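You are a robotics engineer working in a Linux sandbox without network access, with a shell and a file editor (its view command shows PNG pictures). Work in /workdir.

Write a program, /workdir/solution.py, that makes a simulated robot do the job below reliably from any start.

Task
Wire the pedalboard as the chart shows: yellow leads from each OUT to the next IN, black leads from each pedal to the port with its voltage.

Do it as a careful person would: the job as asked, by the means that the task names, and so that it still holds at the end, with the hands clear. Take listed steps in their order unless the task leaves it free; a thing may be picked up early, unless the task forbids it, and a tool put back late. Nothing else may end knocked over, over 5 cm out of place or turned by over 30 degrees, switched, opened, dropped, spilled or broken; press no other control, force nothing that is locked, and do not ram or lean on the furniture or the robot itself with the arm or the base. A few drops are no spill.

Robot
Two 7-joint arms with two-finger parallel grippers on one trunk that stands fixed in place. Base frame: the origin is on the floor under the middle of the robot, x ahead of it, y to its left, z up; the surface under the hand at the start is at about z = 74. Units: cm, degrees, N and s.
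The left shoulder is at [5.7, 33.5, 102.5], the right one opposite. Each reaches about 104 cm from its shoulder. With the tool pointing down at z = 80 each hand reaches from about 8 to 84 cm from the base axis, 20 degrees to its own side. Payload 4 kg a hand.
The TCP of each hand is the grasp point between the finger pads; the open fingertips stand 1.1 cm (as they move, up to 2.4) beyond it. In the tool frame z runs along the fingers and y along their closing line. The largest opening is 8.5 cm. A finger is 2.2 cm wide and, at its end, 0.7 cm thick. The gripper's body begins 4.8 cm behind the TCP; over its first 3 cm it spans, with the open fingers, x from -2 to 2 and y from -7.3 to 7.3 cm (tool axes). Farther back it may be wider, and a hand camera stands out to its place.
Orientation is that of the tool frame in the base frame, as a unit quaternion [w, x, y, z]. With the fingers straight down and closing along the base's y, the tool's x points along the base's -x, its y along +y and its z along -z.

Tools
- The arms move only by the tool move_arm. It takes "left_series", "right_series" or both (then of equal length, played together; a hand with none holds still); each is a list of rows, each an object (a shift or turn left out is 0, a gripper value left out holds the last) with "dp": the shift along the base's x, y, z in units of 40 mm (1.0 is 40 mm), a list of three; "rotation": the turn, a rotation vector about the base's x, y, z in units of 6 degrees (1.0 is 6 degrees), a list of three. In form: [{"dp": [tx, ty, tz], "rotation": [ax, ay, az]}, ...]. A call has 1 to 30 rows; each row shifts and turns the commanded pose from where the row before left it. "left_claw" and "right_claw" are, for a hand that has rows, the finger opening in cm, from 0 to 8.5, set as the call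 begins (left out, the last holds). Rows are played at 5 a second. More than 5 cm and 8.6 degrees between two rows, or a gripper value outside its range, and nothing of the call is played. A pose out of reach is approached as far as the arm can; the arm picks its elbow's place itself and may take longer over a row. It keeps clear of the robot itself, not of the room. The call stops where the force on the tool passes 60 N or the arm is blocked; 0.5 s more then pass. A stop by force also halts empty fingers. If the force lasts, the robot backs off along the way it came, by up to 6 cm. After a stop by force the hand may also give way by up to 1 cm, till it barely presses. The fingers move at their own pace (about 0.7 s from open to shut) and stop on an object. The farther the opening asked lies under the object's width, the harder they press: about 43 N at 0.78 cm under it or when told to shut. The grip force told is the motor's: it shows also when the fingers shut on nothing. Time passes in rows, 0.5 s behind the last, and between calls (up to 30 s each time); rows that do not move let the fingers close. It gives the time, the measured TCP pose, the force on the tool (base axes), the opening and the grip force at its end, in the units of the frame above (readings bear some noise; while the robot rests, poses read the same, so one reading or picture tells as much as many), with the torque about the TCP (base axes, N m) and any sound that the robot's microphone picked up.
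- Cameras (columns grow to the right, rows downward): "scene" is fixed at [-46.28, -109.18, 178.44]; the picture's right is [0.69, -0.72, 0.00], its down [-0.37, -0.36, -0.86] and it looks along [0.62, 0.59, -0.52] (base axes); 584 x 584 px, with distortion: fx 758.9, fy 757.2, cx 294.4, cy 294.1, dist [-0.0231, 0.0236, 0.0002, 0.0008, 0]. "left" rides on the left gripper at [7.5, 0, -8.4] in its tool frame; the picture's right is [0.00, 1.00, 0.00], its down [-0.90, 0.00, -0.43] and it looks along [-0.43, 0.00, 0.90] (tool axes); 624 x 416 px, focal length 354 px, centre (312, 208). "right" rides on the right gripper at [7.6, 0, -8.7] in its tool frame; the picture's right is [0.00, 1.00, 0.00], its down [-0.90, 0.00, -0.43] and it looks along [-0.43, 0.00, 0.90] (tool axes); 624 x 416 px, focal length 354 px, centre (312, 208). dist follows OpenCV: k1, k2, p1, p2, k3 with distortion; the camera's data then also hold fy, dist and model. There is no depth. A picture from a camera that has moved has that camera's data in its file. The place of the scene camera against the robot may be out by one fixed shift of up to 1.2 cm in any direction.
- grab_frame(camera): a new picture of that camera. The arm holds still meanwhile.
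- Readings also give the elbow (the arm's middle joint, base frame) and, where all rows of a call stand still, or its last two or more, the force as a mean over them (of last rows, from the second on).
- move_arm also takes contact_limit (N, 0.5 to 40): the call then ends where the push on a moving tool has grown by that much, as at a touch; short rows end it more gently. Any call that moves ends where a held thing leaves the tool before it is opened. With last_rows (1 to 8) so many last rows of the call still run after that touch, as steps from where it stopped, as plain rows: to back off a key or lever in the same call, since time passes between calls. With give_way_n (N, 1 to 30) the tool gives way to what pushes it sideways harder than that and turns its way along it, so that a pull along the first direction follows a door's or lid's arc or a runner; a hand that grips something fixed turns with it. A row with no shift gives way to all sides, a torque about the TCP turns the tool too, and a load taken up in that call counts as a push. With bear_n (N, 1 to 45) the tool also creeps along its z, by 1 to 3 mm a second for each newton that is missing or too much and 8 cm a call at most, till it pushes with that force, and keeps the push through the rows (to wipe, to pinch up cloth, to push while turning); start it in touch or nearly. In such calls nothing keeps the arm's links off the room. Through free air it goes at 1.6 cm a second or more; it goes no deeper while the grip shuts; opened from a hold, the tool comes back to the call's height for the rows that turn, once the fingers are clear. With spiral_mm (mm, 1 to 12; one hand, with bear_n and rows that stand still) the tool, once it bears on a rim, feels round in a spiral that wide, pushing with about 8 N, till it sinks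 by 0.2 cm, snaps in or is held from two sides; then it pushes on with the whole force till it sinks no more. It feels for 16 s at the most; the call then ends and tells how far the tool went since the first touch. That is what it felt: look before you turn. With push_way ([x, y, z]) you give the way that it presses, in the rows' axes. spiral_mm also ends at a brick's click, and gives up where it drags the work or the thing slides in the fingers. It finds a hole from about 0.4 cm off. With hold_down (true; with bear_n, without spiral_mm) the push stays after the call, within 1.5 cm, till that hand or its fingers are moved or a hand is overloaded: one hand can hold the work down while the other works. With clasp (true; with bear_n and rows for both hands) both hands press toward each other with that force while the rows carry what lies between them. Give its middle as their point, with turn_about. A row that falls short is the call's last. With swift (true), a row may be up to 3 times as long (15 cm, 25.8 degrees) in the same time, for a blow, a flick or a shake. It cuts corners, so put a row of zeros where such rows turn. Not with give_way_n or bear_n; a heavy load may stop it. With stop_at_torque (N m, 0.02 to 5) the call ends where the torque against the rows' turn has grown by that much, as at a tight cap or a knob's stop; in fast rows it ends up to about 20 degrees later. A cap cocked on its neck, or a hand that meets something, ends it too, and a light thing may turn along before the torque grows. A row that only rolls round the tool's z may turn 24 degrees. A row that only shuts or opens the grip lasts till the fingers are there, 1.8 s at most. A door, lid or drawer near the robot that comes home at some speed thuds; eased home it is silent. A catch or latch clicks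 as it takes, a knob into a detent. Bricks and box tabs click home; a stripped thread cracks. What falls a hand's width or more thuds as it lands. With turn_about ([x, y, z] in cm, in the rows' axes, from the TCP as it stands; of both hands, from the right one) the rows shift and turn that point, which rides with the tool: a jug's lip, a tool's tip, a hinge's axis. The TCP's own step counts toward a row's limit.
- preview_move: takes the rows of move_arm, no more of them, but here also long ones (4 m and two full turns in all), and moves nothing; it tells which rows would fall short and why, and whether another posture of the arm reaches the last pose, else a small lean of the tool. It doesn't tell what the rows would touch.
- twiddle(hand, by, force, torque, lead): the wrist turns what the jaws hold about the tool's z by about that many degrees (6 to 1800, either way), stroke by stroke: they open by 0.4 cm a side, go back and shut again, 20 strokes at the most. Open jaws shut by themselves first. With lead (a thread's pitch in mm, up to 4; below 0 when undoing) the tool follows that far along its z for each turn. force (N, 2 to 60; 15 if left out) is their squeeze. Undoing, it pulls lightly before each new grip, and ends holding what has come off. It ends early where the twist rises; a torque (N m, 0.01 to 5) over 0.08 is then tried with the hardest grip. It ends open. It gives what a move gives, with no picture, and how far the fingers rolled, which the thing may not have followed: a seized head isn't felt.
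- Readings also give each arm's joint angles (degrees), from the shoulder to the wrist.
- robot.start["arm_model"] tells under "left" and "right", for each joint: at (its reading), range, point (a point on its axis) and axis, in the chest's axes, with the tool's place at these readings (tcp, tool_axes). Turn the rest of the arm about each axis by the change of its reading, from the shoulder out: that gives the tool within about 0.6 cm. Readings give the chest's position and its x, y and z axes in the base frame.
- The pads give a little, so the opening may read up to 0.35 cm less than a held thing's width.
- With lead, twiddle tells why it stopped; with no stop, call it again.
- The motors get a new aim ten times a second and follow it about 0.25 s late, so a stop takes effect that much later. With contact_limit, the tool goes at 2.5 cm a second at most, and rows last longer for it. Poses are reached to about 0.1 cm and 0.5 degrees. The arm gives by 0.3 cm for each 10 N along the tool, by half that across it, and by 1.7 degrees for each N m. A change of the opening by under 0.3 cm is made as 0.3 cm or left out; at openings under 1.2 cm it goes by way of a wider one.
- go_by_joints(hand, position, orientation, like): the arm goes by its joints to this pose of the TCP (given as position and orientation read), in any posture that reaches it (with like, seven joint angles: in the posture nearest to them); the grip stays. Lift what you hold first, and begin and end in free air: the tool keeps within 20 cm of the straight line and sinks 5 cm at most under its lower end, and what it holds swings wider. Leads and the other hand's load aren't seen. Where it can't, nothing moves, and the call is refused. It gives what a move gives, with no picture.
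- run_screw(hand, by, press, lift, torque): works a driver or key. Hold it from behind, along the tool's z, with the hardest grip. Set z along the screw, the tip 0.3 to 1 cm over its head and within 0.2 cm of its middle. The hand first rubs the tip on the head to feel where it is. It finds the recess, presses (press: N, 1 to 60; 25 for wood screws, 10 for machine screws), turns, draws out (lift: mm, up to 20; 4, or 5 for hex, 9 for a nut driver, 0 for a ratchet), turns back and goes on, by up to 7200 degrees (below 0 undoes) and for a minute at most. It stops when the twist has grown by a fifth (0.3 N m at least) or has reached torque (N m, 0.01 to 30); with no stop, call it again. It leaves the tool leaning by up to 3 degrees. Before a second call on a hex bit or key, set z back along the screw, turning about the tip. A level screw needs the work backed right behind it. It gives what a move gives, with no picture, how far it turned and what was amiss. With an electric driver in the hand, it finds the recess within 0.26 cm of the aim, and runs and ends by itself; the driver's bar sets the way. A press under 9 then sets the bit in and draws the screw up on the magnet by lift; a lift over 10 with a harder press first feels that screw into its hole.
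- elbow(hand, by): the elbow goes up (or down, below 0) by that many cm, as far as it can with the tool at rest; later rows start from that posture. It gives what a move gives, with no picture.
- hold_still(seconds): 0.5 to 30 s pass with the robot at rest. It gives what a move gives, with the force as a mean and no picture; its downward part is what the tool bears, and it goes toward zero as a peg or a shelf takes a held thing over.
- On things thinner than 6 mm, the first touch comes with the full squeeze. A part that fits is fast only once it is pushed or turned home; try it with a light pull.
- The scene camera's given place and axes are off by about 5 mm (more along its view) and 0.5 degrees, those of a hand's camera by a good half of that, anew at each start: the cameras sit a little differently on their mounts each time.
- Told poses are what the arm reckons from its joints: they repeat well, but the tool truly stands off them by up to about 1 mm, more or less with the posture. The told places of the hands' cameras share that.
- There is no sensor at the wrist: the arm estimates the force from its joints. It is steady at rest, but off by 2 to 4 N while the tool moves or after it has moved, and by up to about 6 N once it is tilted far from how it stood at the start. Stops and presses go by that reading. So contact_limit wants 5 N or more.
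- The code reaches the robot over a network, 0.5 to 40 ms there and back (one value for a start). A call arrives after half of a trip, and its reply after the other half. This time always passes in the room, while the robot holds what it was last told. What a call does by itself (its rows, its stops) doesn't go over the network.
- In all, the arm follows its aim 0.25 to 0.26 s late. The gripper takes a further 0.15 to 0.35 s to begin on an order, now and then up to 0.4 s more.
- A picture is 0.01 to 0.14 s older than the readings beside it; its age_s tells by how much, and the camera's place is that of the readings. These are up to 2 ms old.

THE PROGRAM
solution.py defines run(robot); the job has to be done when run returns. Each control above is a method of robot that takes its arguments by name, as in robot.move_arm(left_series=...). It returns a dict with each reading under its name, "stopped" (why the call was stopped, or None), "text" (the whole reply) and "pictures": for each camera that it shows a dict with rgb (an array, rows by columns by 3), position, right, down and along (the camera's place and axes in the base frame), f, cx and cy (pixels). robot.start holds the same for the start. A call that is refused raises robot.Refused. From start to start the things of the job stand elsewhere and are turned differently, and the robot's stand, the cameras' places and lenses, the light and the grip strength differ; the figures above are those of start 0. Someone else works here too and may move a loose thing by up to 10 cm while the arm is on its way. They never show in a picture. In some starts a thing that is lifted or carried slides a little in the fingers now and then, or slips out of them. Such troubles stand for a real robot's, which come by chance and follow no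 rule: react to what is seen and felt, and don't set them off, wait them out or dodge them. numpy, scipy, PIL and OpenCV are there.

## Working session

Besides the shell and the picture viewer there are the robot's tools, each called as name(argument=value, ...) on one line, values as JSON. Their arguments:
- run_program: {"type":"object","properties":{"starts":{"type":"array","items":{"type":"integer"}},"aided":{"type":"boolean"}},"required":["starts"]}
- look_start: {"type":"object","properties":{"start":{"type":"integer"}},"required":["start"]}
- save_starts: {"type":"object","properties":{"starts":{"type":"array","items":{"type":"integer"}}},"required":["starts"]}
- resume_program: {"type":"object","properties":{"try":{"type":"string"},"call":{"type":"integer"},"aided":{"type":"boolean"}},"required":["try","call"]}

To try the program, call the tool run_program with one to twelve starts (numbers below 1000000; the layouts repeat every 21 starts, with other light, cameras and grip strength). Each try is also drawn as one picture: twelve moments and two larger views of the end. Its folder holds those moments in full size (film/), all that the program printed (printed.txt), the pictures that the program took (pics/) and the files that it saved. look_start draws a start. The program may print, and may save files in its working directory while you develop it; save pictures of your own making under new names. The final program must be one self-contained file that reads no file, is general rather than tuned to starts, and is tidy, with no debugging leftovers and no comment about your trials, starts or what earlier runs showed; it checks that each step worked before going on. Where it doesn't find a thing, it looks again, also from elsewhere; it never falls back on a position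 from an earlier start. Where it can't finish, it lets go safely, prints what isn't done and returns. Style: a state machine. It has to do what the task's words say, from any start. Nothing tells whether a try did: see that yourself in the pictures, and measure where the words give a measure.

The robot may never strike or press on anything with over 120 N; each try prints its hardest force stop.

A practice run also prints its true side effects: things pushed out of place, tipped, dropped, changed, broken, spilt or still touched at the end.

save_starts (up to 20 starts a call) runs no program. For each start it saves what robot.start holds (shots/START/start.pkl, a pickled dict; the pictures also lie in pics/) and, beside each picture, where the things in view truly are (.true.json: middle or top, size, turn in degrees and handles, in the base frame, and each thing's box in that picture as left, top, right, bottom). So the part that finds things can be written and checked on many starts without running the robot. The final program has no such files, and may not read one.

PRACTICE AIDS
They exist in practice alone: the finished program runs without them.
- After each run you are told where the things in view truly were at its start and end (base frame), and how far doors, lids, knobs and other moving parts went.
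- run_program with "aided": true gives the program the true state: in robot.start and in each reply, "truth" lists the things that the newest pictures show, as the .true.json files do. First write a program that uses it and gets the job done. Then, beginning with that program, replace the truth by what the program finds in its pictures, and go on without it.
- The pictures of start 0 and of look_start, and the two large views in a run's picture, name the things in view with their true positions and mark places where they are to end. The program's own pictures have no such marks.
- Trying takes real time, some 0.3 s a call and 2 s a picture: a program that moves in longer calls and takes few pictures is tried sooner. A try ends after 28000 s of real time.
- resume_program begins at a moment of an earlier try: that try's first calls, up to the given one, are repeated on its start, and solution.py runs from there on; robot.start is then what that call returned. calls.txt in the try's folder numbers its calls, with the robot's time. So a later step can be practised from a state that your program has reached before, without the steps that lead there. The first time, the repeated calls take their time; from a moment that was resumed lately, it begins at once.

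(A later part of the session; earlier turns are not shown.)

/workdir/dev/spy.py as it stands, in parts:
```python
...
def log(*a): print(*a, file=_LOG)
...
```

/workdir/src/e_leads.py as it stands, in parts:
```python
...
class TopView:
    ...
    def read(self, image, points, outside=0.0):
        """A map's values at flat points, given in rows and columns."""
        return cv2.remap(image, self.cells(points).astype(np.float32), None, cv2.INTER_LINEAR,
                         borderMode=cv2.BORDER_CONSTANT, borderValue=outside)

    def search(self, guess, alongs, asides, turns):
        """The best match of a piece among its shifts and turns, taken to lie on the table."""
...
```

```bash
cd /workdir; python3 tmp/lg.py 018_start40 9-10 | grep -v "pic\|^ *\(yellow\|black\)\|^S[0-9]" | cut -c1-200; python3 tmp/lg.py 018_start41 12 | grep -v "pic\|^ *\(yellow\|black\)\|^S[0-9]"| cut -c1-200
```

```text
MOVE 9 right black Plug(-16.34 -10.40 0.55 y90 p0 m0.95) tilt20 turn0 roll0 -> red 9V (-13 -0 y90) (-13 18 y90) (-3 25 y0) (-3 25 y0)
#213 t=379.4 l[-28.64 60.95 36.14] [0 5 0] op2.24 F[0 0 0] r[-23.38 -14.89 15.03] [90 20 0] op1.96 F[-2 -1 -2]
#215 t=380.7 l[-28.66 60.95 36.04] [0 5 0] op2.24 F[-1 0 1] r[-16.3 -12.99 9.36] [90 20 0] op1.96 F[-3 -1 -2]
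   seen Plug(-16.26 -10.43 0.55 y91 p0 m0.93)
#217 t=382.0 r[-16.31 -11.46 4.34] [90 20 0] op1.96 F[-2 -1 -1]
#218 t=384.8 r[-16.22 -11.35 2.68] [91 20 0] op1.96 F[-3 0 0] {cl: 6.0} STOP stopped in row 11 (right hand): touch
#219 t=385.5 r[-16.23 -11.35 2.79] [91 20 0] op1.96 F[-3 0 -1]
#220 t=386.6 r[-16.23 -11.35 2.79] [91 20 0] op1.12 F[-3 0 -1]
#221 t=406.9 r[-4.36 25.37 6.32] [0 20 0] op1.12 F[0 0 1] {cl: 14.0}
#223 t=407.7 r[-3.93 25.19 6.34] [0 20 0] op1.12 F[-1 1 0]
   slide -0.04
#224 t=409.8 r[-2.89 25.21 6.27] [0 20 0] op1.12 F[-2 0 -1] {cl: 10.0} STOP stopped in row 8 (right hand): touch
#225 t=426.9 r[-2.54 24.97 5.96] [1 20 4] op1.12 F[-10 0 7] {bear: 9.0}  ['the right tool went since the first touch: [0.35, -0.27, -0.31]']
   depth 0.84
#226 t=428.6 r[-2.22 25.03 5.54] [0 19 4] op1.08 F[-25 -3 6] {cl: 22.0}
#227 t=429.3 r[-2.24 25.02 5.5 ] [1 20 4] op1.08 F[-9 4 2]
#228 t=431.4 r[-2.25 25.01 5.38] [0 19 4] op1.08 F[-17 2 3] {bear: 18.0}
#229 t=432.9 r[-1.97 25.05 5.19] [1 19 4] op1.08 F[-30 -3 5] {cl: 22.0}
#230 t=433.6 r[-1.98 25.04 5.16] [1 19 4] op1.08 F[-16 4 0]
#231 t=435.7 r[-2.02 25.03 5.13] [1 19 4] op1.08 F[-14 2 0] {bear: 18.0}
#232 t=437.0 r[-1.8 25.07 4.89] [1 19 4] op1.08 F[-24 -2 1] {cl: 22.0}
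#233 t=437.7 r[-1.78 25.07 4.84] [1 19 4] op1.08 F[-14 3 -2]
#234 t=439.8 r[-1.8 25.09 4.8 ] [0 19 4] op1.08 F[-15 2 -4] {bear: 18.0}
#235 t=440.9 r[-1.68 25.08 4.71] [1 18 4] op1.08 F[-25 -2 -2] {cl: 22.0}
#236 t=441.6 r[-1.68 25.08 4.7 ] [0 19 4] op1.08 F[-17 1 -4]
SEAT -> LET_GO cpu 0.0 SETBACK
   depth 1.64
#237 t=443.6 r[-1.75 25.11 4.66] [0 19 4] op1.96 F[-1 -2 -2]
#238 t=445.1 r[-1.7 24.82 6.11] [0 19 4] op1.96 F[-1 0 1] {cl: 14.0} STOP stopped in row 2 (right hand): touch
#239 t=449.4 r[-8.91 25.1 7.8 ] [0 0 0] op1.96 F[0 0 -1] {cl: 25.0}
#240 t=450.9 r[-8.91 25.1 7.83] [0 0 0] op7.07 F[0 0 -2]
#241 t=453.1 r[-4.7 25.11 8.01] [0 0 0] op7.07 F[-1 -1 -1] {cl: 14.0}  ['right hand out of reach, approached as far as the arm can: row 2 (row 2: joint 4 at its end (1 is at the shoulder); short by 0.
#242 t=455.3 r[-8.98 25.06 7.99] [0 0 0] op7.07 F[2 -1 -2] {cl: 25.0}
#243 t=456.0 r[-9. 25.07 7.95] [0 0 0] op7.07 F[2 -1 -2]
#244 t=466.5 r[-14.02 25.06 28.09] [0 0 0] op7.07 F[0 0 -2] {cl: 14.0}
UNHOOK -> INSPECT cpu 0.0 SETBACK
#245 t=467.6 l[-28.64 60.95 36.05] [0 5 0] op2.24 F[-1 0 0] r[-5.55 25.38 18.33] [0 20 0] op7.07 F[-1 0 -1]
   plugged {} 4
#247 t=468.6 l[-28.74 60.97 36.1 ] [0 5 0] op2.24 F[-1 0 1] r[-3.49 22.08 18.63] [0 12 0] op7.07 F[-3 3 0]
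   plugged {} 4
#249 t=469.7 l[-28.68 60.98 36.11] [0 5 0] op2.24 F[0 -1 -1] r[-3.47 16.46 18.83] [0 12 0] op7.07 F[0 0 -1]
   plugged {} 4
#251 t=470.7 l[-28.69 61.03 36.09] [0 5 0] op2.24 F[-1 -1 0] r[-3.6 10.18 18.66] [0 12 0] op7.07 F[0 1 -2]
   plugged {} 4
#253 t=472.3 l[-28.63 60.93 36.08] [0 5 0] op2.24 F[0 -1 0] r[-3.4 -11.29 18.71] [0 12 0] op7.07 F[0 0 -2]
   plugged {} 4
#255 t=474.9 l[-25.03 18.32 40.92] [0 8 0] op2.24 F[0 -1 0] r[-24.99 -27.58 41.04] [0 8 0] op7.07 F[0 0 -1]
MOVE 10 right black Plug(-14.62 -2.29 0.55 y-87 p0 m0.95) tilt12 turn0 roll0 -> grey 9V (-10 0 y-43) (-3 3 y0) (-3 3 y0)
#259 t=479.5 l[-28.66 61.02 36.19] [0 5 0] op2.24 F[0 1 2] r[-21.82 0.23 15.31] [-87 12 0] op2.03 F[1 -1 0]
#261 t=481.5 l[-28.7 61.01 36.11] [0 5 0] op2.24 F[0 0 0] r[-14.8 -0.62 9.66] [-87 12 0] op2.06 F[1 0 -1]
   seen Plug(-14.59 -2.29 0.55 y-88 p0 m0.89)
#263 t=482.9 r[-14.65 -1.65 4.17] [-88 12 0] op2.03 F[-1 1 0]
#264 t=485.6 r[-14.58 -1.59 2.65] [-88 12 0] op2.03 F[0 1 0] {cl: 6.0} STOP stopped in row 10 (right hand): touch
#265 t=486.4 r[-14.57 -1.61 2.74] [-88 12 0] op2.06 F[1 1 -1]
#266 t=487.7 r[-14.57 -1.6 2.75] [-88 12 0] op1.08 F[1 1 -1]
#267 t=496.1 r[-4.23 3.23 6.26] [0 12 0] op1.08 F[-1 0 -2] {cl: 14.0}
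#269 t=496.8 r[-3.85 3.32 6.28] [0 12 0] op1.08 F[-2 0 -2]
   slide 0.20
#270 t=499.0 r[-2.83 3.18 6.34] [0 11 0] op1.12 F[-3 1 -1] {cl: 10.0} STOP stopped in row 8 (right hand): touch
#271 t=515.9 r[-2.68 3.06 6.19] [0 12 3] op1.08 F[-10 -2 9] {bear: 9.0}  ['the right tool went since the first touch: [0.16, -0.13, -0.15]']
   depth 0.62
#272 t=517.6 r[-2.14 3.09 5.76] [0 10 3] op1.08 F[-27 -4 7] {cl: 22.0}
#273 t=518.3 r[-2.17 3.08 5.71] [0 11 3] op1.08 F[-7 -1 1]
#274 t=520.4 r[-2.19 3.07 5.7 ] [0 11 3] op1.08 F[-16 -2 1] {bear: 18.0}
#275 t=521.9 r[-1.98 3.08 5.52] [0 10 3] op1.08 F[-31 -5 5] {cl: 22.0}
#276 t=522.6 r[-1.99 3.07 5.47] [0 11 3] op1.08 F[-14 -2 0]
#277 t=524.7 r[-2.03 3.08 5.47] [0 11 3] op1.08 F[-14 -1 -1] {bear: 18.0}
#278 t=526.0 r[-1.91 3.09 5.38] [0 10 3] op1.08 F[-30 -4 2] {cl: 22.0}
#279 t=526.7 r[-1.92 3.08 5.33] [0 11 3] op1.08 F[-13 -1 -4]
#280 t=528.8 r[-1.98 3.09 5.3 ] [0 10 3] op1.08 F[-14 -1 -2] {bear: 18.0}
#281 t=530.1 r[-1.71 3.1 5.12] [0 10 3] op1.08 F[-26 -3 -1] {cl: 22.0}
#282 t=530.8 r[-1.7 3.1 5.07] [0 11 3] op1.08 F[-14 0 -4]
SEAT -> LET_GO cpu 0.0 SETBACK
   depth 1.55
#283 t=532.9 r[-1.84 3.11 4.97] [0 11 3] op1.96 F[0 1 0]
#284 t=534.6 r[-1.49 2.97 8.41] [0 11 3] op1.96 F[-4 -1 -6] {cl: 14.0}
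#285 t=536.1 r[-3.65 3.09 14.23] [0 11 3] op1.96 F[0 0 -3]
#286 t=537.7 l[-28.69 61.02 36.12] [0 5 0] op2.24 F[0 1 0] r[-3.45 3.16 18.68] [0 12 0] op1.96 F[1 1 -1]
   plugged {} 4
#288 t=541.1 l[-24.95 18.52 41.02] [0 8 0] op2.24 F[-1 1 0] r[-24.87 -27.49 40.98] [0 8 0] op1.96 F[-1 0 -2]
MOVE 12 right black Plug(-8.81 -18.57 0.55 y84 p0 m0.96) tilt20 turn0 roll0 -> blue 12V (-15 -9 y90) (-15 6 y90) (-3 13 y0) (-3 13 y0)
#267 t=480.8 l[-28.65 50.34 36.02] [0 5 0] op1.89 F[0 -1 0] r[-16.2 -22.23 15.07] [83 20 0] op1.89 F[-1 0 0]
#269 t=482.2 l[-28.61 50.3 36.02] [0 5 0] op1.89 F[0 -1 0] r[-9.13 -21.42 9.3 ] [84 20 0] op1.89 F[-1 0 0]
   seen Plug(-8.69 -18.69 0.55 y85 p0 m0.93)
#271 t=483.6 r[-8.8 -19.67 4.35] [85 20 0] op1.89 F[-3 -1 1]
#272 t=486.5 r[-8.79 -19.68 2.7 ] [85 20 0] op1.89 F[-1 0 2] {cl: 6.0} STOP stopped in row 11 (right hand): touch
#273 t=487.2 r[-8.77 -19.66 2.79] [85 20 0] op1.89 F[-1 0 1]
#274 t=488.3 r[-8.77 -19.66 2.79] [85 20 0] op1.12 F[-1 0 1]
#275 t=507.9 r[-4.38 12.66 6.32] [0 20 0] op1.12 F[-1 0 2] {cl: 14.0}
#277 t=508.7 r[-4.09 12.8 6.36] [0 20 0] op1.12 F[-2 -1 1]
   slide 0.08
#278 t=510.9 r[-3.03 12.76 6.23] [-1 19 0] op1.12 F[-4 -1 0] {cl: 10.0} STOP stopped in row 8 (right hand): touch
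#279 t=527.8 r[-2.75 12.58 5.8 ] [0 20 4] op1.08 F[-10 -5 11] {bear: 9.0}  ['the right tool went since the first touch: [0.32, -0.16, -0.42]']
   depth 0.75
#280 t=529.5 r[-2.31 12.64 5.12] [0 19 3] op1.08 F[-25 -7 8] {cl: 22.0}
#281 t=530.2 r[-2.33 12.63 5.09] [0 20 4] op1.08 F[-8 -1 2]
#282 t=532.5 r[-2.41 12.67 5.01] [0 20 3] op1.08 F[-16 -4 4] {bear: 18.0}
#283 t=534.0 r[-1.99 12.67 4.52] [0 19 3] op1.08 F[-24 -7 2] {cl: 22.0}
#284 t=534.7 r[-1.96 12.68 4.4 ] [0 19 3] op1.08 F[-10 -1 -4]
#285 t=537.0 r[-1.98 12.69 4.36] [0 19 3] op1.08 F[-15 -2 -4] {bear: 18.0}
#286 t=538.1 r[-1.82 12.71 4.26] [0 19 3] op1.08 F[-25 -6 -2] {cl: 22.0}
#287 t=538.8 r[-1.81 12.7 4.23] [0 19 3] op1.08 F[-14 -2 -5]
#288 t=541.0 r[-1.81 12.71 4.23] [0 19 3] op1.08 F[-17 -4 -4] {bear: 18.0}
#289 t=541.9 r[-1.76 12.69 4.19] [0 18 3] op1.08 F[-25 -6 -2] {cl: 22.0}
#290 t=542.6 r[-1.76 12.69 4.18] [0 19 3] op1.08 F[-16 -3 -4]
SEAT -> LET_GO cpu 0.0 SETBACK
   depth 1.67
#291 t=544.6 r[-1.81 12.67 4.15] [0 19 3] op1.96 F[-1 0 1]
#292 t=546.4 r[-1.78 12.72 6.49] [0 19 3] op1.96 F[-2 0 1] {cl: 14.0} STOP stopped in row 2 (right hand): touch
#293 t=549.9 r[-8.92 12.66 8.03] [0 0 0] op1.96 F[-2 0 0] {cl: 25.0}
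#294 t=551.5 r[-9.02 12.69 8.05] [0 0 0] op7.00 F[-1 0 0]
#295 t=562.0 r[-13.96 12.58 28.07] [0 0 0] op7.00 F[-2 0 -1] {cl: 14.0}
UNHOOK -> INSPECT cpu 0.0 SETBACK
#296 t=565.0 l[-3.55 24.76 18.74] [0 12 0] op1.89 F[0 -1 1] r[-28.73 -37.63 36.03] [0 5 0] op7.00 F[-1 0 0]
   plugged {'blue 12V': 0.35} 7
#298 t=565.9 l[-3.5 21.63 18.71] [0 12 0] op1.89 F[0 0 0] r[-28.75 -37.75 36.03] [0 5 0] op7.00 F[-2 0 1]
   plugged {'blue 12V': 0.35} 7
#300 t=567.0 l[-3.46 15.97 18.73] [0 12 0] op1.89 F[0 0 0] r[-28.78 -37.72 36.04] [0 5 0] op7.00 F[-1 -1 1]
   plugged {'blue 12V': 0.35} 7
#302 t=567.9 l[-3.51 12.65 18.71] [0 12 -1] op1.89 F[0 -1 0] r[-28.73 -37.73 36.11] [0 5 0] op7.00 F[-1 1 1]
   plugged {} 6
#304 t=569.0 l[-3.57 9.74 18.8 ] [0 12 0] op1.89 F[0 0 0] r[-28.78 -37.74 36.03] [0 5 0] op7.00 F[1 0 0]
   plugged {} 6
#306 t=570.1 l[-3.49 2.69 18.66] [0 12 0] op1.89 F[-1 -1 -1] r[-28.69 -37.65 36.13] [0 5 0] op7.00 F[0 -1 -1]
   plugged {} 6
#308 t=573.3 l[-28.64 50.46 36.1 ] [0 5 0] op1.89 F[0 0 -1] r[-3.57 -11.76 18.7 ] [0 12 0] op7.00 F[-1 0 2]
   plugged {} 6
#310 t=576.3 l[-25. 17.99 40.91] [0 8 0] op1.89 F[0 -1 0] r[-24.96 -27.95 41.1 ] [0 8 0] op7.00 F[-1 1 -1]
```

```bash
cd /workdir; cat > tmp/t_ins.py <<'EOF'
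import sys,re,glob
kind=sys.argv[1]; runs=sorted(sum([glob.glob('/workdir/runs/'+a+'*') for a in sys.argv[2:]],[]))
for run in runs:
    T=open(run+'/log.txt').read().split('MOVE ')[1:]
    for t in T:
        h=t.split('\n')[0]
        if kind not in h or '-> lay' in h or 'CARRY -> AIM' not in t: continue
        body=t[t.index('CARRY -> AIM'):]; body=re.split(r'-> (LET_GO|WITHDRAW)',body)[0]
        P=re.findall(r'#\d+ t=\S+ move [lr]\[(\S+) +(\S+) +(\S+) ?\] \[ ?(\S+) (\S+) (\S+)\] op\S+ F\[(\S+) (\S+) (\S+)\](.*)',body)
        if not P: continue
        u0,v0,h0=map(float,P[0][:3]); s=''
        for p in P[1:7]:
            tag='S' if "'bear_n': 9" in p[9] else 'R' if 'bear_n' in p[9] else 'p' if 'contact' in p[9] else None
            if tag: s+=' %s%.2f'%(tag,float(p[0])-u0-0.6)+('(%.2f,%.2f)'%(float(p[1])-v0,float(p[2])-h0) if tag=='S' else '')+('|' if 'STOP' in p[9] else '[%s]'%p[6])+('SNAP' if 'snap' in p[9] else '')
        ok='snap' in body
        print(run[-2:],h.split()[0],h.split()[1][0],re.search(r'tilt(\S+)',h)[1],h.split('-> ')[1].split(' (')[0].replace(' ',''),'p'+re.search(r'seen.* p(\S+)',t)[1],'sl'+re.search(r'slide (\S+)',t)[1],s,'' if ok else 'FAIL')
EOF
python3 tmp/t_ins.py black 018_
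```

```text
21 17 l 20 red9V p0 sl0.08  p0.27| S0.54(-0.12,-0.38)[-6] p0.93| R0.96[-15] p1.69[-26] FAIL
21 18 l 12 red9V p-19 sl-0.08  p0.47| S0.97(-0.10,0.03)|SNAP p0.98| 
21 19 l 12 grey9V p0 sl0.08  p0.50| S0.69(0.34,0.88)[-8] p1.55[-21] R1.67[-18] p1.70[-28] FAIL
21 20 l 20 grey9V p-19 sl0.32  p0.40| S0.97(0.02,0.04)|SNAP p1.06| 
21 22 r 28 blue12V p0 sl0.00  p0.28| S0.60(-0.18,-0.37)[-9] p0.97[-24] R0.92[-14] p1.67[-23] FAIL
21 24 l 20 blue12V p0 sl0.00  p0.41| S1.04(0.16,0.51)| p1.58[-12] R1.59[-15] p1.62[-27] FAIL
21 31 r 12 grey12V p0 sl0.16  p0.57| p1.11[-20]SNAP 
22 10 l 12 red9V p0 sl0.12  p0.39| S0.84(0.13,-0.24)|SNAP p1.03[-21] 
22 12 r 12 grey9V p0 sl0.20  p0.34| S0.91(-0.29,-0.04)|SNAP p1.08| 
22 13 r 20 blue12V p0 sl0.12  p0.33| S0.78(0.05,-0.13)[-9] p1.35[-25]SNAP 
22 16 r 12 grey12V p0 sl0.12  p0.37| S0.64(-0.29,0.02)[-9] p0.88| R0.91[-16] p1.27[-32] FAIL
22 18 r 12 grey18V p0 sl0.00  p0.40| S0.62(-0.27,-0.05)[-8] p1.12|SNAP 
22 20 r 12 green18V p0 sl0.16  p0.40| S0.83(-0.05,-0.10)|SNAP p1.02| 
23 10 l 6 red9V p0 sl-0.08  p0.61| p0.99[-22]SNAP 
23 11 l 12 grey9V p0 sl0.12  p0.56| p1.24[-20]SNAP 
23 13 r 20 blue12V p0 sl0.12  p0.40| S0.84(-0.18,-0.22)[-8] p1.18[-25] R1.20[-18] p1.65[-25] FAIL
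23 15 l 20 blue12V p-12 sl-0.12  p0.28| S0.72(-0.06,0.03)|SNAP p0.81| 
23 18 r 12 grey12V p0 sl0.16  p0.49| p1.06[-22]SNAP 
23 19 r 12 grey18V p0 sl0.44  p0.39| S0.83(0.07,-1.36)[-12] p1.43[-20] R1.60[-13] p1.77[-22] FAIL
25 11 l 12 red9V p0 sl0.32  p0.46| S1.03(0.09,-0.23)|SNAP p1.07| 
25 12 r 12 grey9V p0 sl0.04  p0.36| S0.63(-0.16,0.02)[-9] p1.15|SNAP 
25 22 r 20 blue12V p0 sl0.16  p0.55| p1.23|SNAP 
25 26 r 12 grey12V p0 sl0.04  p0.70|SNAP p0.91[-19] 
25 27 r 12 grey18V p0 sl0.16  p0.48| S1.08(-0.19,0.05)[-4]SNAP p1.20| 
25 30 r 12 green18V p0 sl0.08  p0.44| S0.69(-0.11,-0.28)[-9] p1.13[-28] R1.06[-15] p1.23[-34] FAIL
25 31 r 28 green18V p0 sl0.08  p0.56| p1.06|SNAP 
27 13 l 12 red9V p0 sl-0.08  p0.34| S0.49(-0.04,-0.11)[-9] p0.78[-27] R0.75[-15] p1.23[-30] FAIL
27 17 l 20 grey9V p0 sl-0.04  p0.30| S0.75(0.16,-0.05)[-5] p1.21|SNAP 
27 18 l 6 red9V p0 sl-0.16  p0.49| S1.12(0.03,-0.07)|SNAP p1.16[-21] 
27 20 l 20 blue12V p0 sl-0.04  p0.30| S0.64(-0.21,-0.16)[-6] p0.80| R0.86[-16] p1.35[-28] FAIL
27 24 l 12 blue12V p0 sl0.12  p0.63| p1.13[-20]SNAP 
27 25 l 12 grey12V p0 sl0.00  p0.42| S0.66(-0.51,0.29)[-9] p0.88[-27] R1.74| p1.75[-5] FAIL
27 27 l 12 grey18V p0 sl0.04  p0.61| p1.12[-15]SNAP 
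27 31 l 12 green18V p0 sl0.08  p0.32| S1.13(-0.84,0.32)| p1.77[-3] FAIL
27 32 l 20 green18V p0 sl0.00  p0.51| p1.11[-15]SNAP 
30 9 l 12 red9V p0 sl0.12  p0.41| S0.94(0.05,-0.19)|SNAP p0.99| 
30 15 l 20 grey9V p0 sl0.36  p0.42| S1.03(0.24,-0.01)|SNAP p1.13[-17] 
30 27 l 20 blue12V p-17 sl-0.12  p-0.22| S0.23(-0.12,0.21)| p0.68|SNAP 
30 28 r 12 grey12V p0 sl0.00  p0.36| S1.15(-0.13,0.15)|SNAP p1.22[-21] 
30 30 r 12 grey18V p0 sl0.44  p0.26| S0.88(0.06,-0.15)| p1.37[-21]SNAP 
30 32 r 12 green18V p0 sl-0.04  p0.44| S0.68(0.03,-0.08)[-10] p0.81[-30] R0.75[-15] p0.85[-30] FAIL
30 33 r 20 green18V p0 sl0.00  p0.31| S1.04(-0.21,-0.17)|SNAP p1.12[-17] 
31 11 l 12 red9V p0 sl0.20  p0.29| S0.53(-0.11,-0.03)[-6] p1.32[-24]SNAP 
31 19 l 12 grey9V p-20 sl-0.68  p1.01| S1.14(-0.45,-0.32)[-7] FAIL
31 20 r 12 grey9V p0 sl-0.08  p0.14| S0.62(-0.04,0.42)| p0.64| R0.66[-16] p1.85[-27]SNAP 
31 22 r 28 blue12V p0 sl0.04  p0.39| S0.78(-0.31,-0.63)[-6] p1.13[-23] R1.18[-15] p1.62[-22] FAIL
33 10 l 12 red9V p0 sl0.24  p0.71| p1.23[-21]SNAP 
33 11 r 12 grey9V p0 sl0.24  p0.58| p1.10[-19]SNAP 
33 12 r 20 blue12V p0 sl0.04  p0.45| S0.78(-0.08,-0.64)[-10] p1.14[-24] R1.08[-16] p1.63[-23] FAIL
33 13 l 12 blue12V p0 sl-0.40  p0.31| S0.53(-0.17,-0.05)[-8] FAIL
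33 14 l 20 blue12V p0 sl0.00  p0.44| S0.74(-0.14,-0.38)[-7] p0.94| R0.94[-17] p1.37[-33] FAIL
33 17 l 20 blue12V p0 sl0.00  p0.51| S0.81(-0.31,-0.30)[-9] p1.07[-28] R1.01[-17] p1.33[-34] FAIL
33 27 r 12 grey12V p0 sl0.16  p0.47| S0.66(-0.17,0.03)[-9] p1.22[-27]SNAP 
36 9 r 20 red9V p0 sl0.28  p0.75| p1.31[-15]SNAP 
36 10 r 12 grey9V p0 sl0.20  p0.57| p1.17[-20]SNAP 
36 11 r 12 blue12V p0 sl0.16  p0.74| p1.25[-22]SNAP 
36 12 r 12 grey12V p0 sl0.12  p0.48| p0.99|SNAP 
36 13 r 12 grey18V p0 sl0.24  p0.49| p1.16[-17]SNAP 
36 14 r 12 green18V p0 sl0.20  p0.71| p1.25[-24]SNAP 
37 13 l 12 red9V p0 sl0.08  p0.60| p1.11[-23]SNAP 
37 14 r 12 grey9V p0 sl0.36  p0.42| p1.11[-18]SNAP 
37 16 r 20 blue12V p0 sl0.04  p0.40| S0.78(-0.02,-0.33)[-12] p1.18[-26] R1.11[-16] p1.42[-32] FAIL
37 21 r 12 grey12V p0 sl0.12  p0.45| S0.66(-0.09,-0.06)[-11] p1.19[-30]SNAP 
37 30 r 12 grey12V p-13 sl0.08  p0.35| S0.84(0.05,-0.16)| p1.34|SNAP 
37 33 l 20 blue12V p0 sl0.00  p0.52| S1.71(0.24,0.71)| p1.97[-9] R1.98[-16] p2.01[-23] FAIL
37 35 l 12 blue12V p-20 sl0.40  p0.44| S1.47(-0.15,-0.28)|SNAP p1.49[-15] 
37 36 r 12 grey18V p0 sl0.28  p0.67| p1.16[-20]SNAP 
37 37 r 12 green18V p0 sl0.28  p0.48| S0.85(-0.22,0.59)[-10] p1.46[-24]SNAP 
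40 9 r 20 red9V p0 sl-0.04  p0.44| S0.79(-0.22,-0.38)[-10] p1.11[-25] R1.08[-17] p1.36[-30] FAIL
40 10 r 12 grey9V p0 sl0.20  p0.42| S0.57(-0.26,-0.09)[-10] p1.11[-27] R1.06[-16] p1.27[-31] FAIL
40 11 r 20 grey9V p-16 sl0.08  p0.58| p1.07|SNAP 
40 12 l 6 red9V p0 sl-0.16  p0.36| S1.05(-0.11,0.18)|SNAP p1.08| 
40 13 r 12 blue12V p0 sl0.04  p0.42| S1.22(0.00,-0.28)|SNAP p1.27[-20] 
40 14 r 12 grey12V p0 sl0.24  p0.43| S0.72(-0.21,-0.15)[-10] p0.97[-30] R0.88[-15] p1.68[-26] FAIL
40 15 r 20 grey12V p-19 sl1.04  p1.26[-6] p1.69[-7] 
40 18 r 12 grey18V p0 sl0.24  p0.61| p1.17[-19]SNAP 
40 19 r 12 green18V p0 sl0.12  p0.37| S0.60(-0.23,-0.13)[-7] p0.96| R1.02[-16] p1.80[-23] FAIL
41 10 l 12 red9V p0 sl0.36  p0.64| p1.17|SNAP 
41 11 r 12 grey9V p0 sl0.32  p0.42| S0.67(-0.14,0.02)[-8] p1.20[-24]SNAP 
41 12 r 20 blue12V p0 sl0.08  p0.46| S0.74(-0.22,-0.56)[-10] p1.18[-25] R1.08[-16] p1.50[-24] FAIL
41 17 r 12 grey12V p0 sl0.28  p0.72| p1.00[-20]SNAP 
41 23 l 20 blue12V p0 sl0.20  p0.49| S1.09(-0.05,0.14)|SNAP p1.22[-17] 
41 25 r 28 grey18V p0 sl0.00  p0.38| S0.65(-0.07,-0.59)[-8] p0.78| R1.13[-15] p1.30[-32] FAIL
41 30 r 12 green18V p0 sl0.28  p0.43| p1.04[-25]SNAP 
```

```bash
cd /workdir; python3 tmp/t_ins.py yellow 018_ | cut -c1-150
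```

```text
21 4 l 28 greenIN p0 sl0.20  p1.19[-4] p1.81[-8] p1.94| R2.38[-12] 
21 9 r 20 blueOUT p0 sl0.04  p1.14[-5] p1.84[-10] p3.06|SNAP 
21 11 l 12 blueIN p0 sl0.08  p1.01[-7] p0.99| R1.14[-9] p1.15| R1.93[-10] FAIL
21 13 l 12 redOUT p0 sl0.32  p1.15[-3] p1.93[-8] p3.19|SNAP 
22 4 r 12 greenIN p0 sl0.08  p1.31[-3] p1.80[-11] p2.96|SNAP 
22 6 l 12 blueOUT p0 sl0.00  p1.22[-9] p1.93[-12] p3.03|SNAP 
22 7 l 12 blueIN p0 sl-0.12  p1.29[-7] p2.00[-11] p3.16|SNAP 
22 8 l 12 redOUT p0 sl0.00  p1.22[-9] p1.93[-13] p3.05|SNAP 
22 22 r 20 greenOUT p0 sl0.12  p1.16[-6] p1.84[-11] p2.60| R3.19[-13]SNAP 
22 23 r 20 brownIN p0 sl0.12  p1.16[-8] p1.87[-8] p2.30| R3.13[-16]SNAP 
23 4 r 6 greenIN p0 sl0.36  p1.30[-5] p2.01[-9] p3.20|SNAP 
23 7 l 20 blueOUT p0 sl0.20  p1.25[-5] p1.98[-8] p3.26[-21]SNAP 
23 8 l 12 blueIN p0 sl-0.08  p1.25[-6] p1.95[-11] p2.27| R2.87[-11] 
23 9 l 12 redOUT p0 sl0.12  p1.27[-6] p2.05[-10] p3.22|SNAP 
25 5 r 12 greenIN p0 sl0.20  p1.22[-3] p1.93[-7] p3.16[-19]SNAP 
25 6 l 12 blueOUT p0 sl0.12  p1.37[-5] p1.83[-13] p2.94|SNAP 
25 7 l 12 blueIN p0 sl0.00  p0.94| p1.29| R1.73[-9] p1.85| R2.13[-17] p3.72[-29] FAIL
25 9 l 12 redOUT p0 sl0.32  p1.11[-6] p1.84[-11] p2.46| R3.12[-11]SNAP 
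25 32 r 20 greenOUT p0 sl0.12  p1.22[-2] p2.01[-7] p3.29[-19]SNAP 
25 33 r 20 brownIN p0 sl-0.04  p1.10[-6] p1.83[-12] p2.99|SNAP 
27 7 l 20 greenIN p0 sl0.00  p1.15[-3] p1.91[-7] p2.17| R3.12[-9]SNAP 
27 9 l 20 blueOUT p0 sl-0.16  p1.23[-3] p1.95[-8] p3.10[-19]SNAP 
27 10 l 20 blueIN p0 sl-0.08  p1.24[-4] p1.98[-8] p3.16|SNAP 
27 12 l 12 redOUT p0 sl-0.20  p1.17[-4] p1.87[-8] p3.04|SNAP 
27 37 l 20 greenOUT p0 sl0.00  p1.29[-4] p1.99[-6] p3.27[-13]SNAP 
30 3 r 6 greenIN p0 sl0.00  p1.19[-5] p1.92[-9] p3.06|SNAP 
30 6 l 12 blueOUT p0 sl0.24  p1.31[-4] p2.04[-8] p3.22|SNAP 
30 7 l 12 blueIN p0 sl0.20  p1.25[-5] p2.01[-11] p3.11|SNAP 
30 8 l 12 redOUT p0 sl0.12  p1.10| p1.13| R1.83[-6] p3.05|SNAP 
30 34 r 20 greenOUT p0 sl0.20  p1.31[-7] p1.97[-8] p3.34[-18]SNAP 
30 35 r 20 brownIN p0 sl-0.28  p1.14[-3] p1.66[-12] p2.82|SNAP 
31 4 r 6 greenIN p0 sl-0.04  p1.18[-7] p1.90[-13] p3.07|SNAP 
31 6 l 12 blueOUT p0 sl0.12  p1.02| p1.63| p1.74| R2.44[-10] p2.99|SNAP 
31 8 l 20 blueIN p0 sl-0.08  p1.07| p1.36| R1.84[-6] p3.03|SNAP 
31 9 l 12 redOUT p0 sl0.36  p1.20[-8] p1.92[-12] p2.13| R2.60[-12] 
33 5 r 12 greenIN p0 sl0.08  p1.36[-3] p1.86[-12] p2.99|SNAP 
33 6 l 12 blueOUT p0 sl0.00  p1.22[-6] p1.88[-13] p3.10|SNAP 
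33 7 l 12 blueIN p0 sl0.04  p1.28[-9] p1.99[-11] p3.23|SNAP 
33 8 l 12 redOUT p0 sl-0.08  p1.29[-8] p2.01[-12] p3.16[-25]SNAP 
36 3 r 12 greenIN p0 sl0.08  p1.18[-6] p1.87[-9] p2.50| R3.15[-16]SNAP 
36 6 r 12 blueOUT p0 sl0.00  p1.31[-5] p2.04[-11] p3.22[-22]SNAP 
36 7 l 12 blueIN p0 sl0.20  p1.17[-7] p1.95[-12] p3.00|SNAP 
36 8 l 12 redOUT p0 sl0.12  p1.21[-5] p1.92[-10] p3.02|SNAP 
36 16 r 20 greenOUT p0 sl0.20  p1.34[-4] p2.03[-8] p3.26|SNAP 
36 17 r 20 brownIN p0 sl0.24  p1.35[-5] p1.98[-9] p3.23|SNAP 
37 4 r 12 greenIN p0 sl0.12  p0.29| S2.01(0.10,0.11)| p3.17|SNAP 
37 7 r 12 blueOUT p0 sl0.00  p0.20| S1.83(0.16,0.09)| p3.03[-23]SNAP 
37 9 l 12 blueIN p0 sl0.20  p1.32[-4] p2.08[-9] p3.29[-20]SNAP 
37 10 l 12 redOUT p0 sl-0.04  p1.24[-4] p1.98[-9] p3.20|SNAP 
40 4 r 12 greenIN p0 sl0.12  p1.21[-7] p1.97[-12] p2.59| R3.15[-15]SNAP 
40 6 r 12 blueOUT p0 sl0.12  p1.25[-5] p1.91[-10] p3.16|SNAP 
40 7 l 12 blueIN p0 sl0.00  p1.14[-6] p1.88[-12] p3.08|SNAP 
40 8 l 12 redOUT p0 sl0.20  p1.05[-8] p1.76[-13] p2.40| R3.10[-12]SNAP 
41 4 r 12 greenIN p0 sl0.20  p1.30[-6] p2.03[-10] p3.27[-23]SNAP 
41 6 l 12 blueOUT p0 sl0.20  p1.18[-4] p1.90[-8] p3.23|SNAP 
41 7 l 12 blueIN p0 sl-0.08  p1.23[-6] p1.93[-9] p2.39| R3.30[-12]SNAP 
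41 8 l 12 redOUT p0 sl0.08  p1.51[-3] p2.07[-11] p3.21|SNAP 
41 31 r 20 greenOUT p0 sl0.16  p1.41[-5] p2.17[-9] p3.45[-19]SNAP 
41 32 r 20 brownIN p0 sl0.16  p1.07[-7] p1.80[-12] p2.98[-23]SNAP 
```

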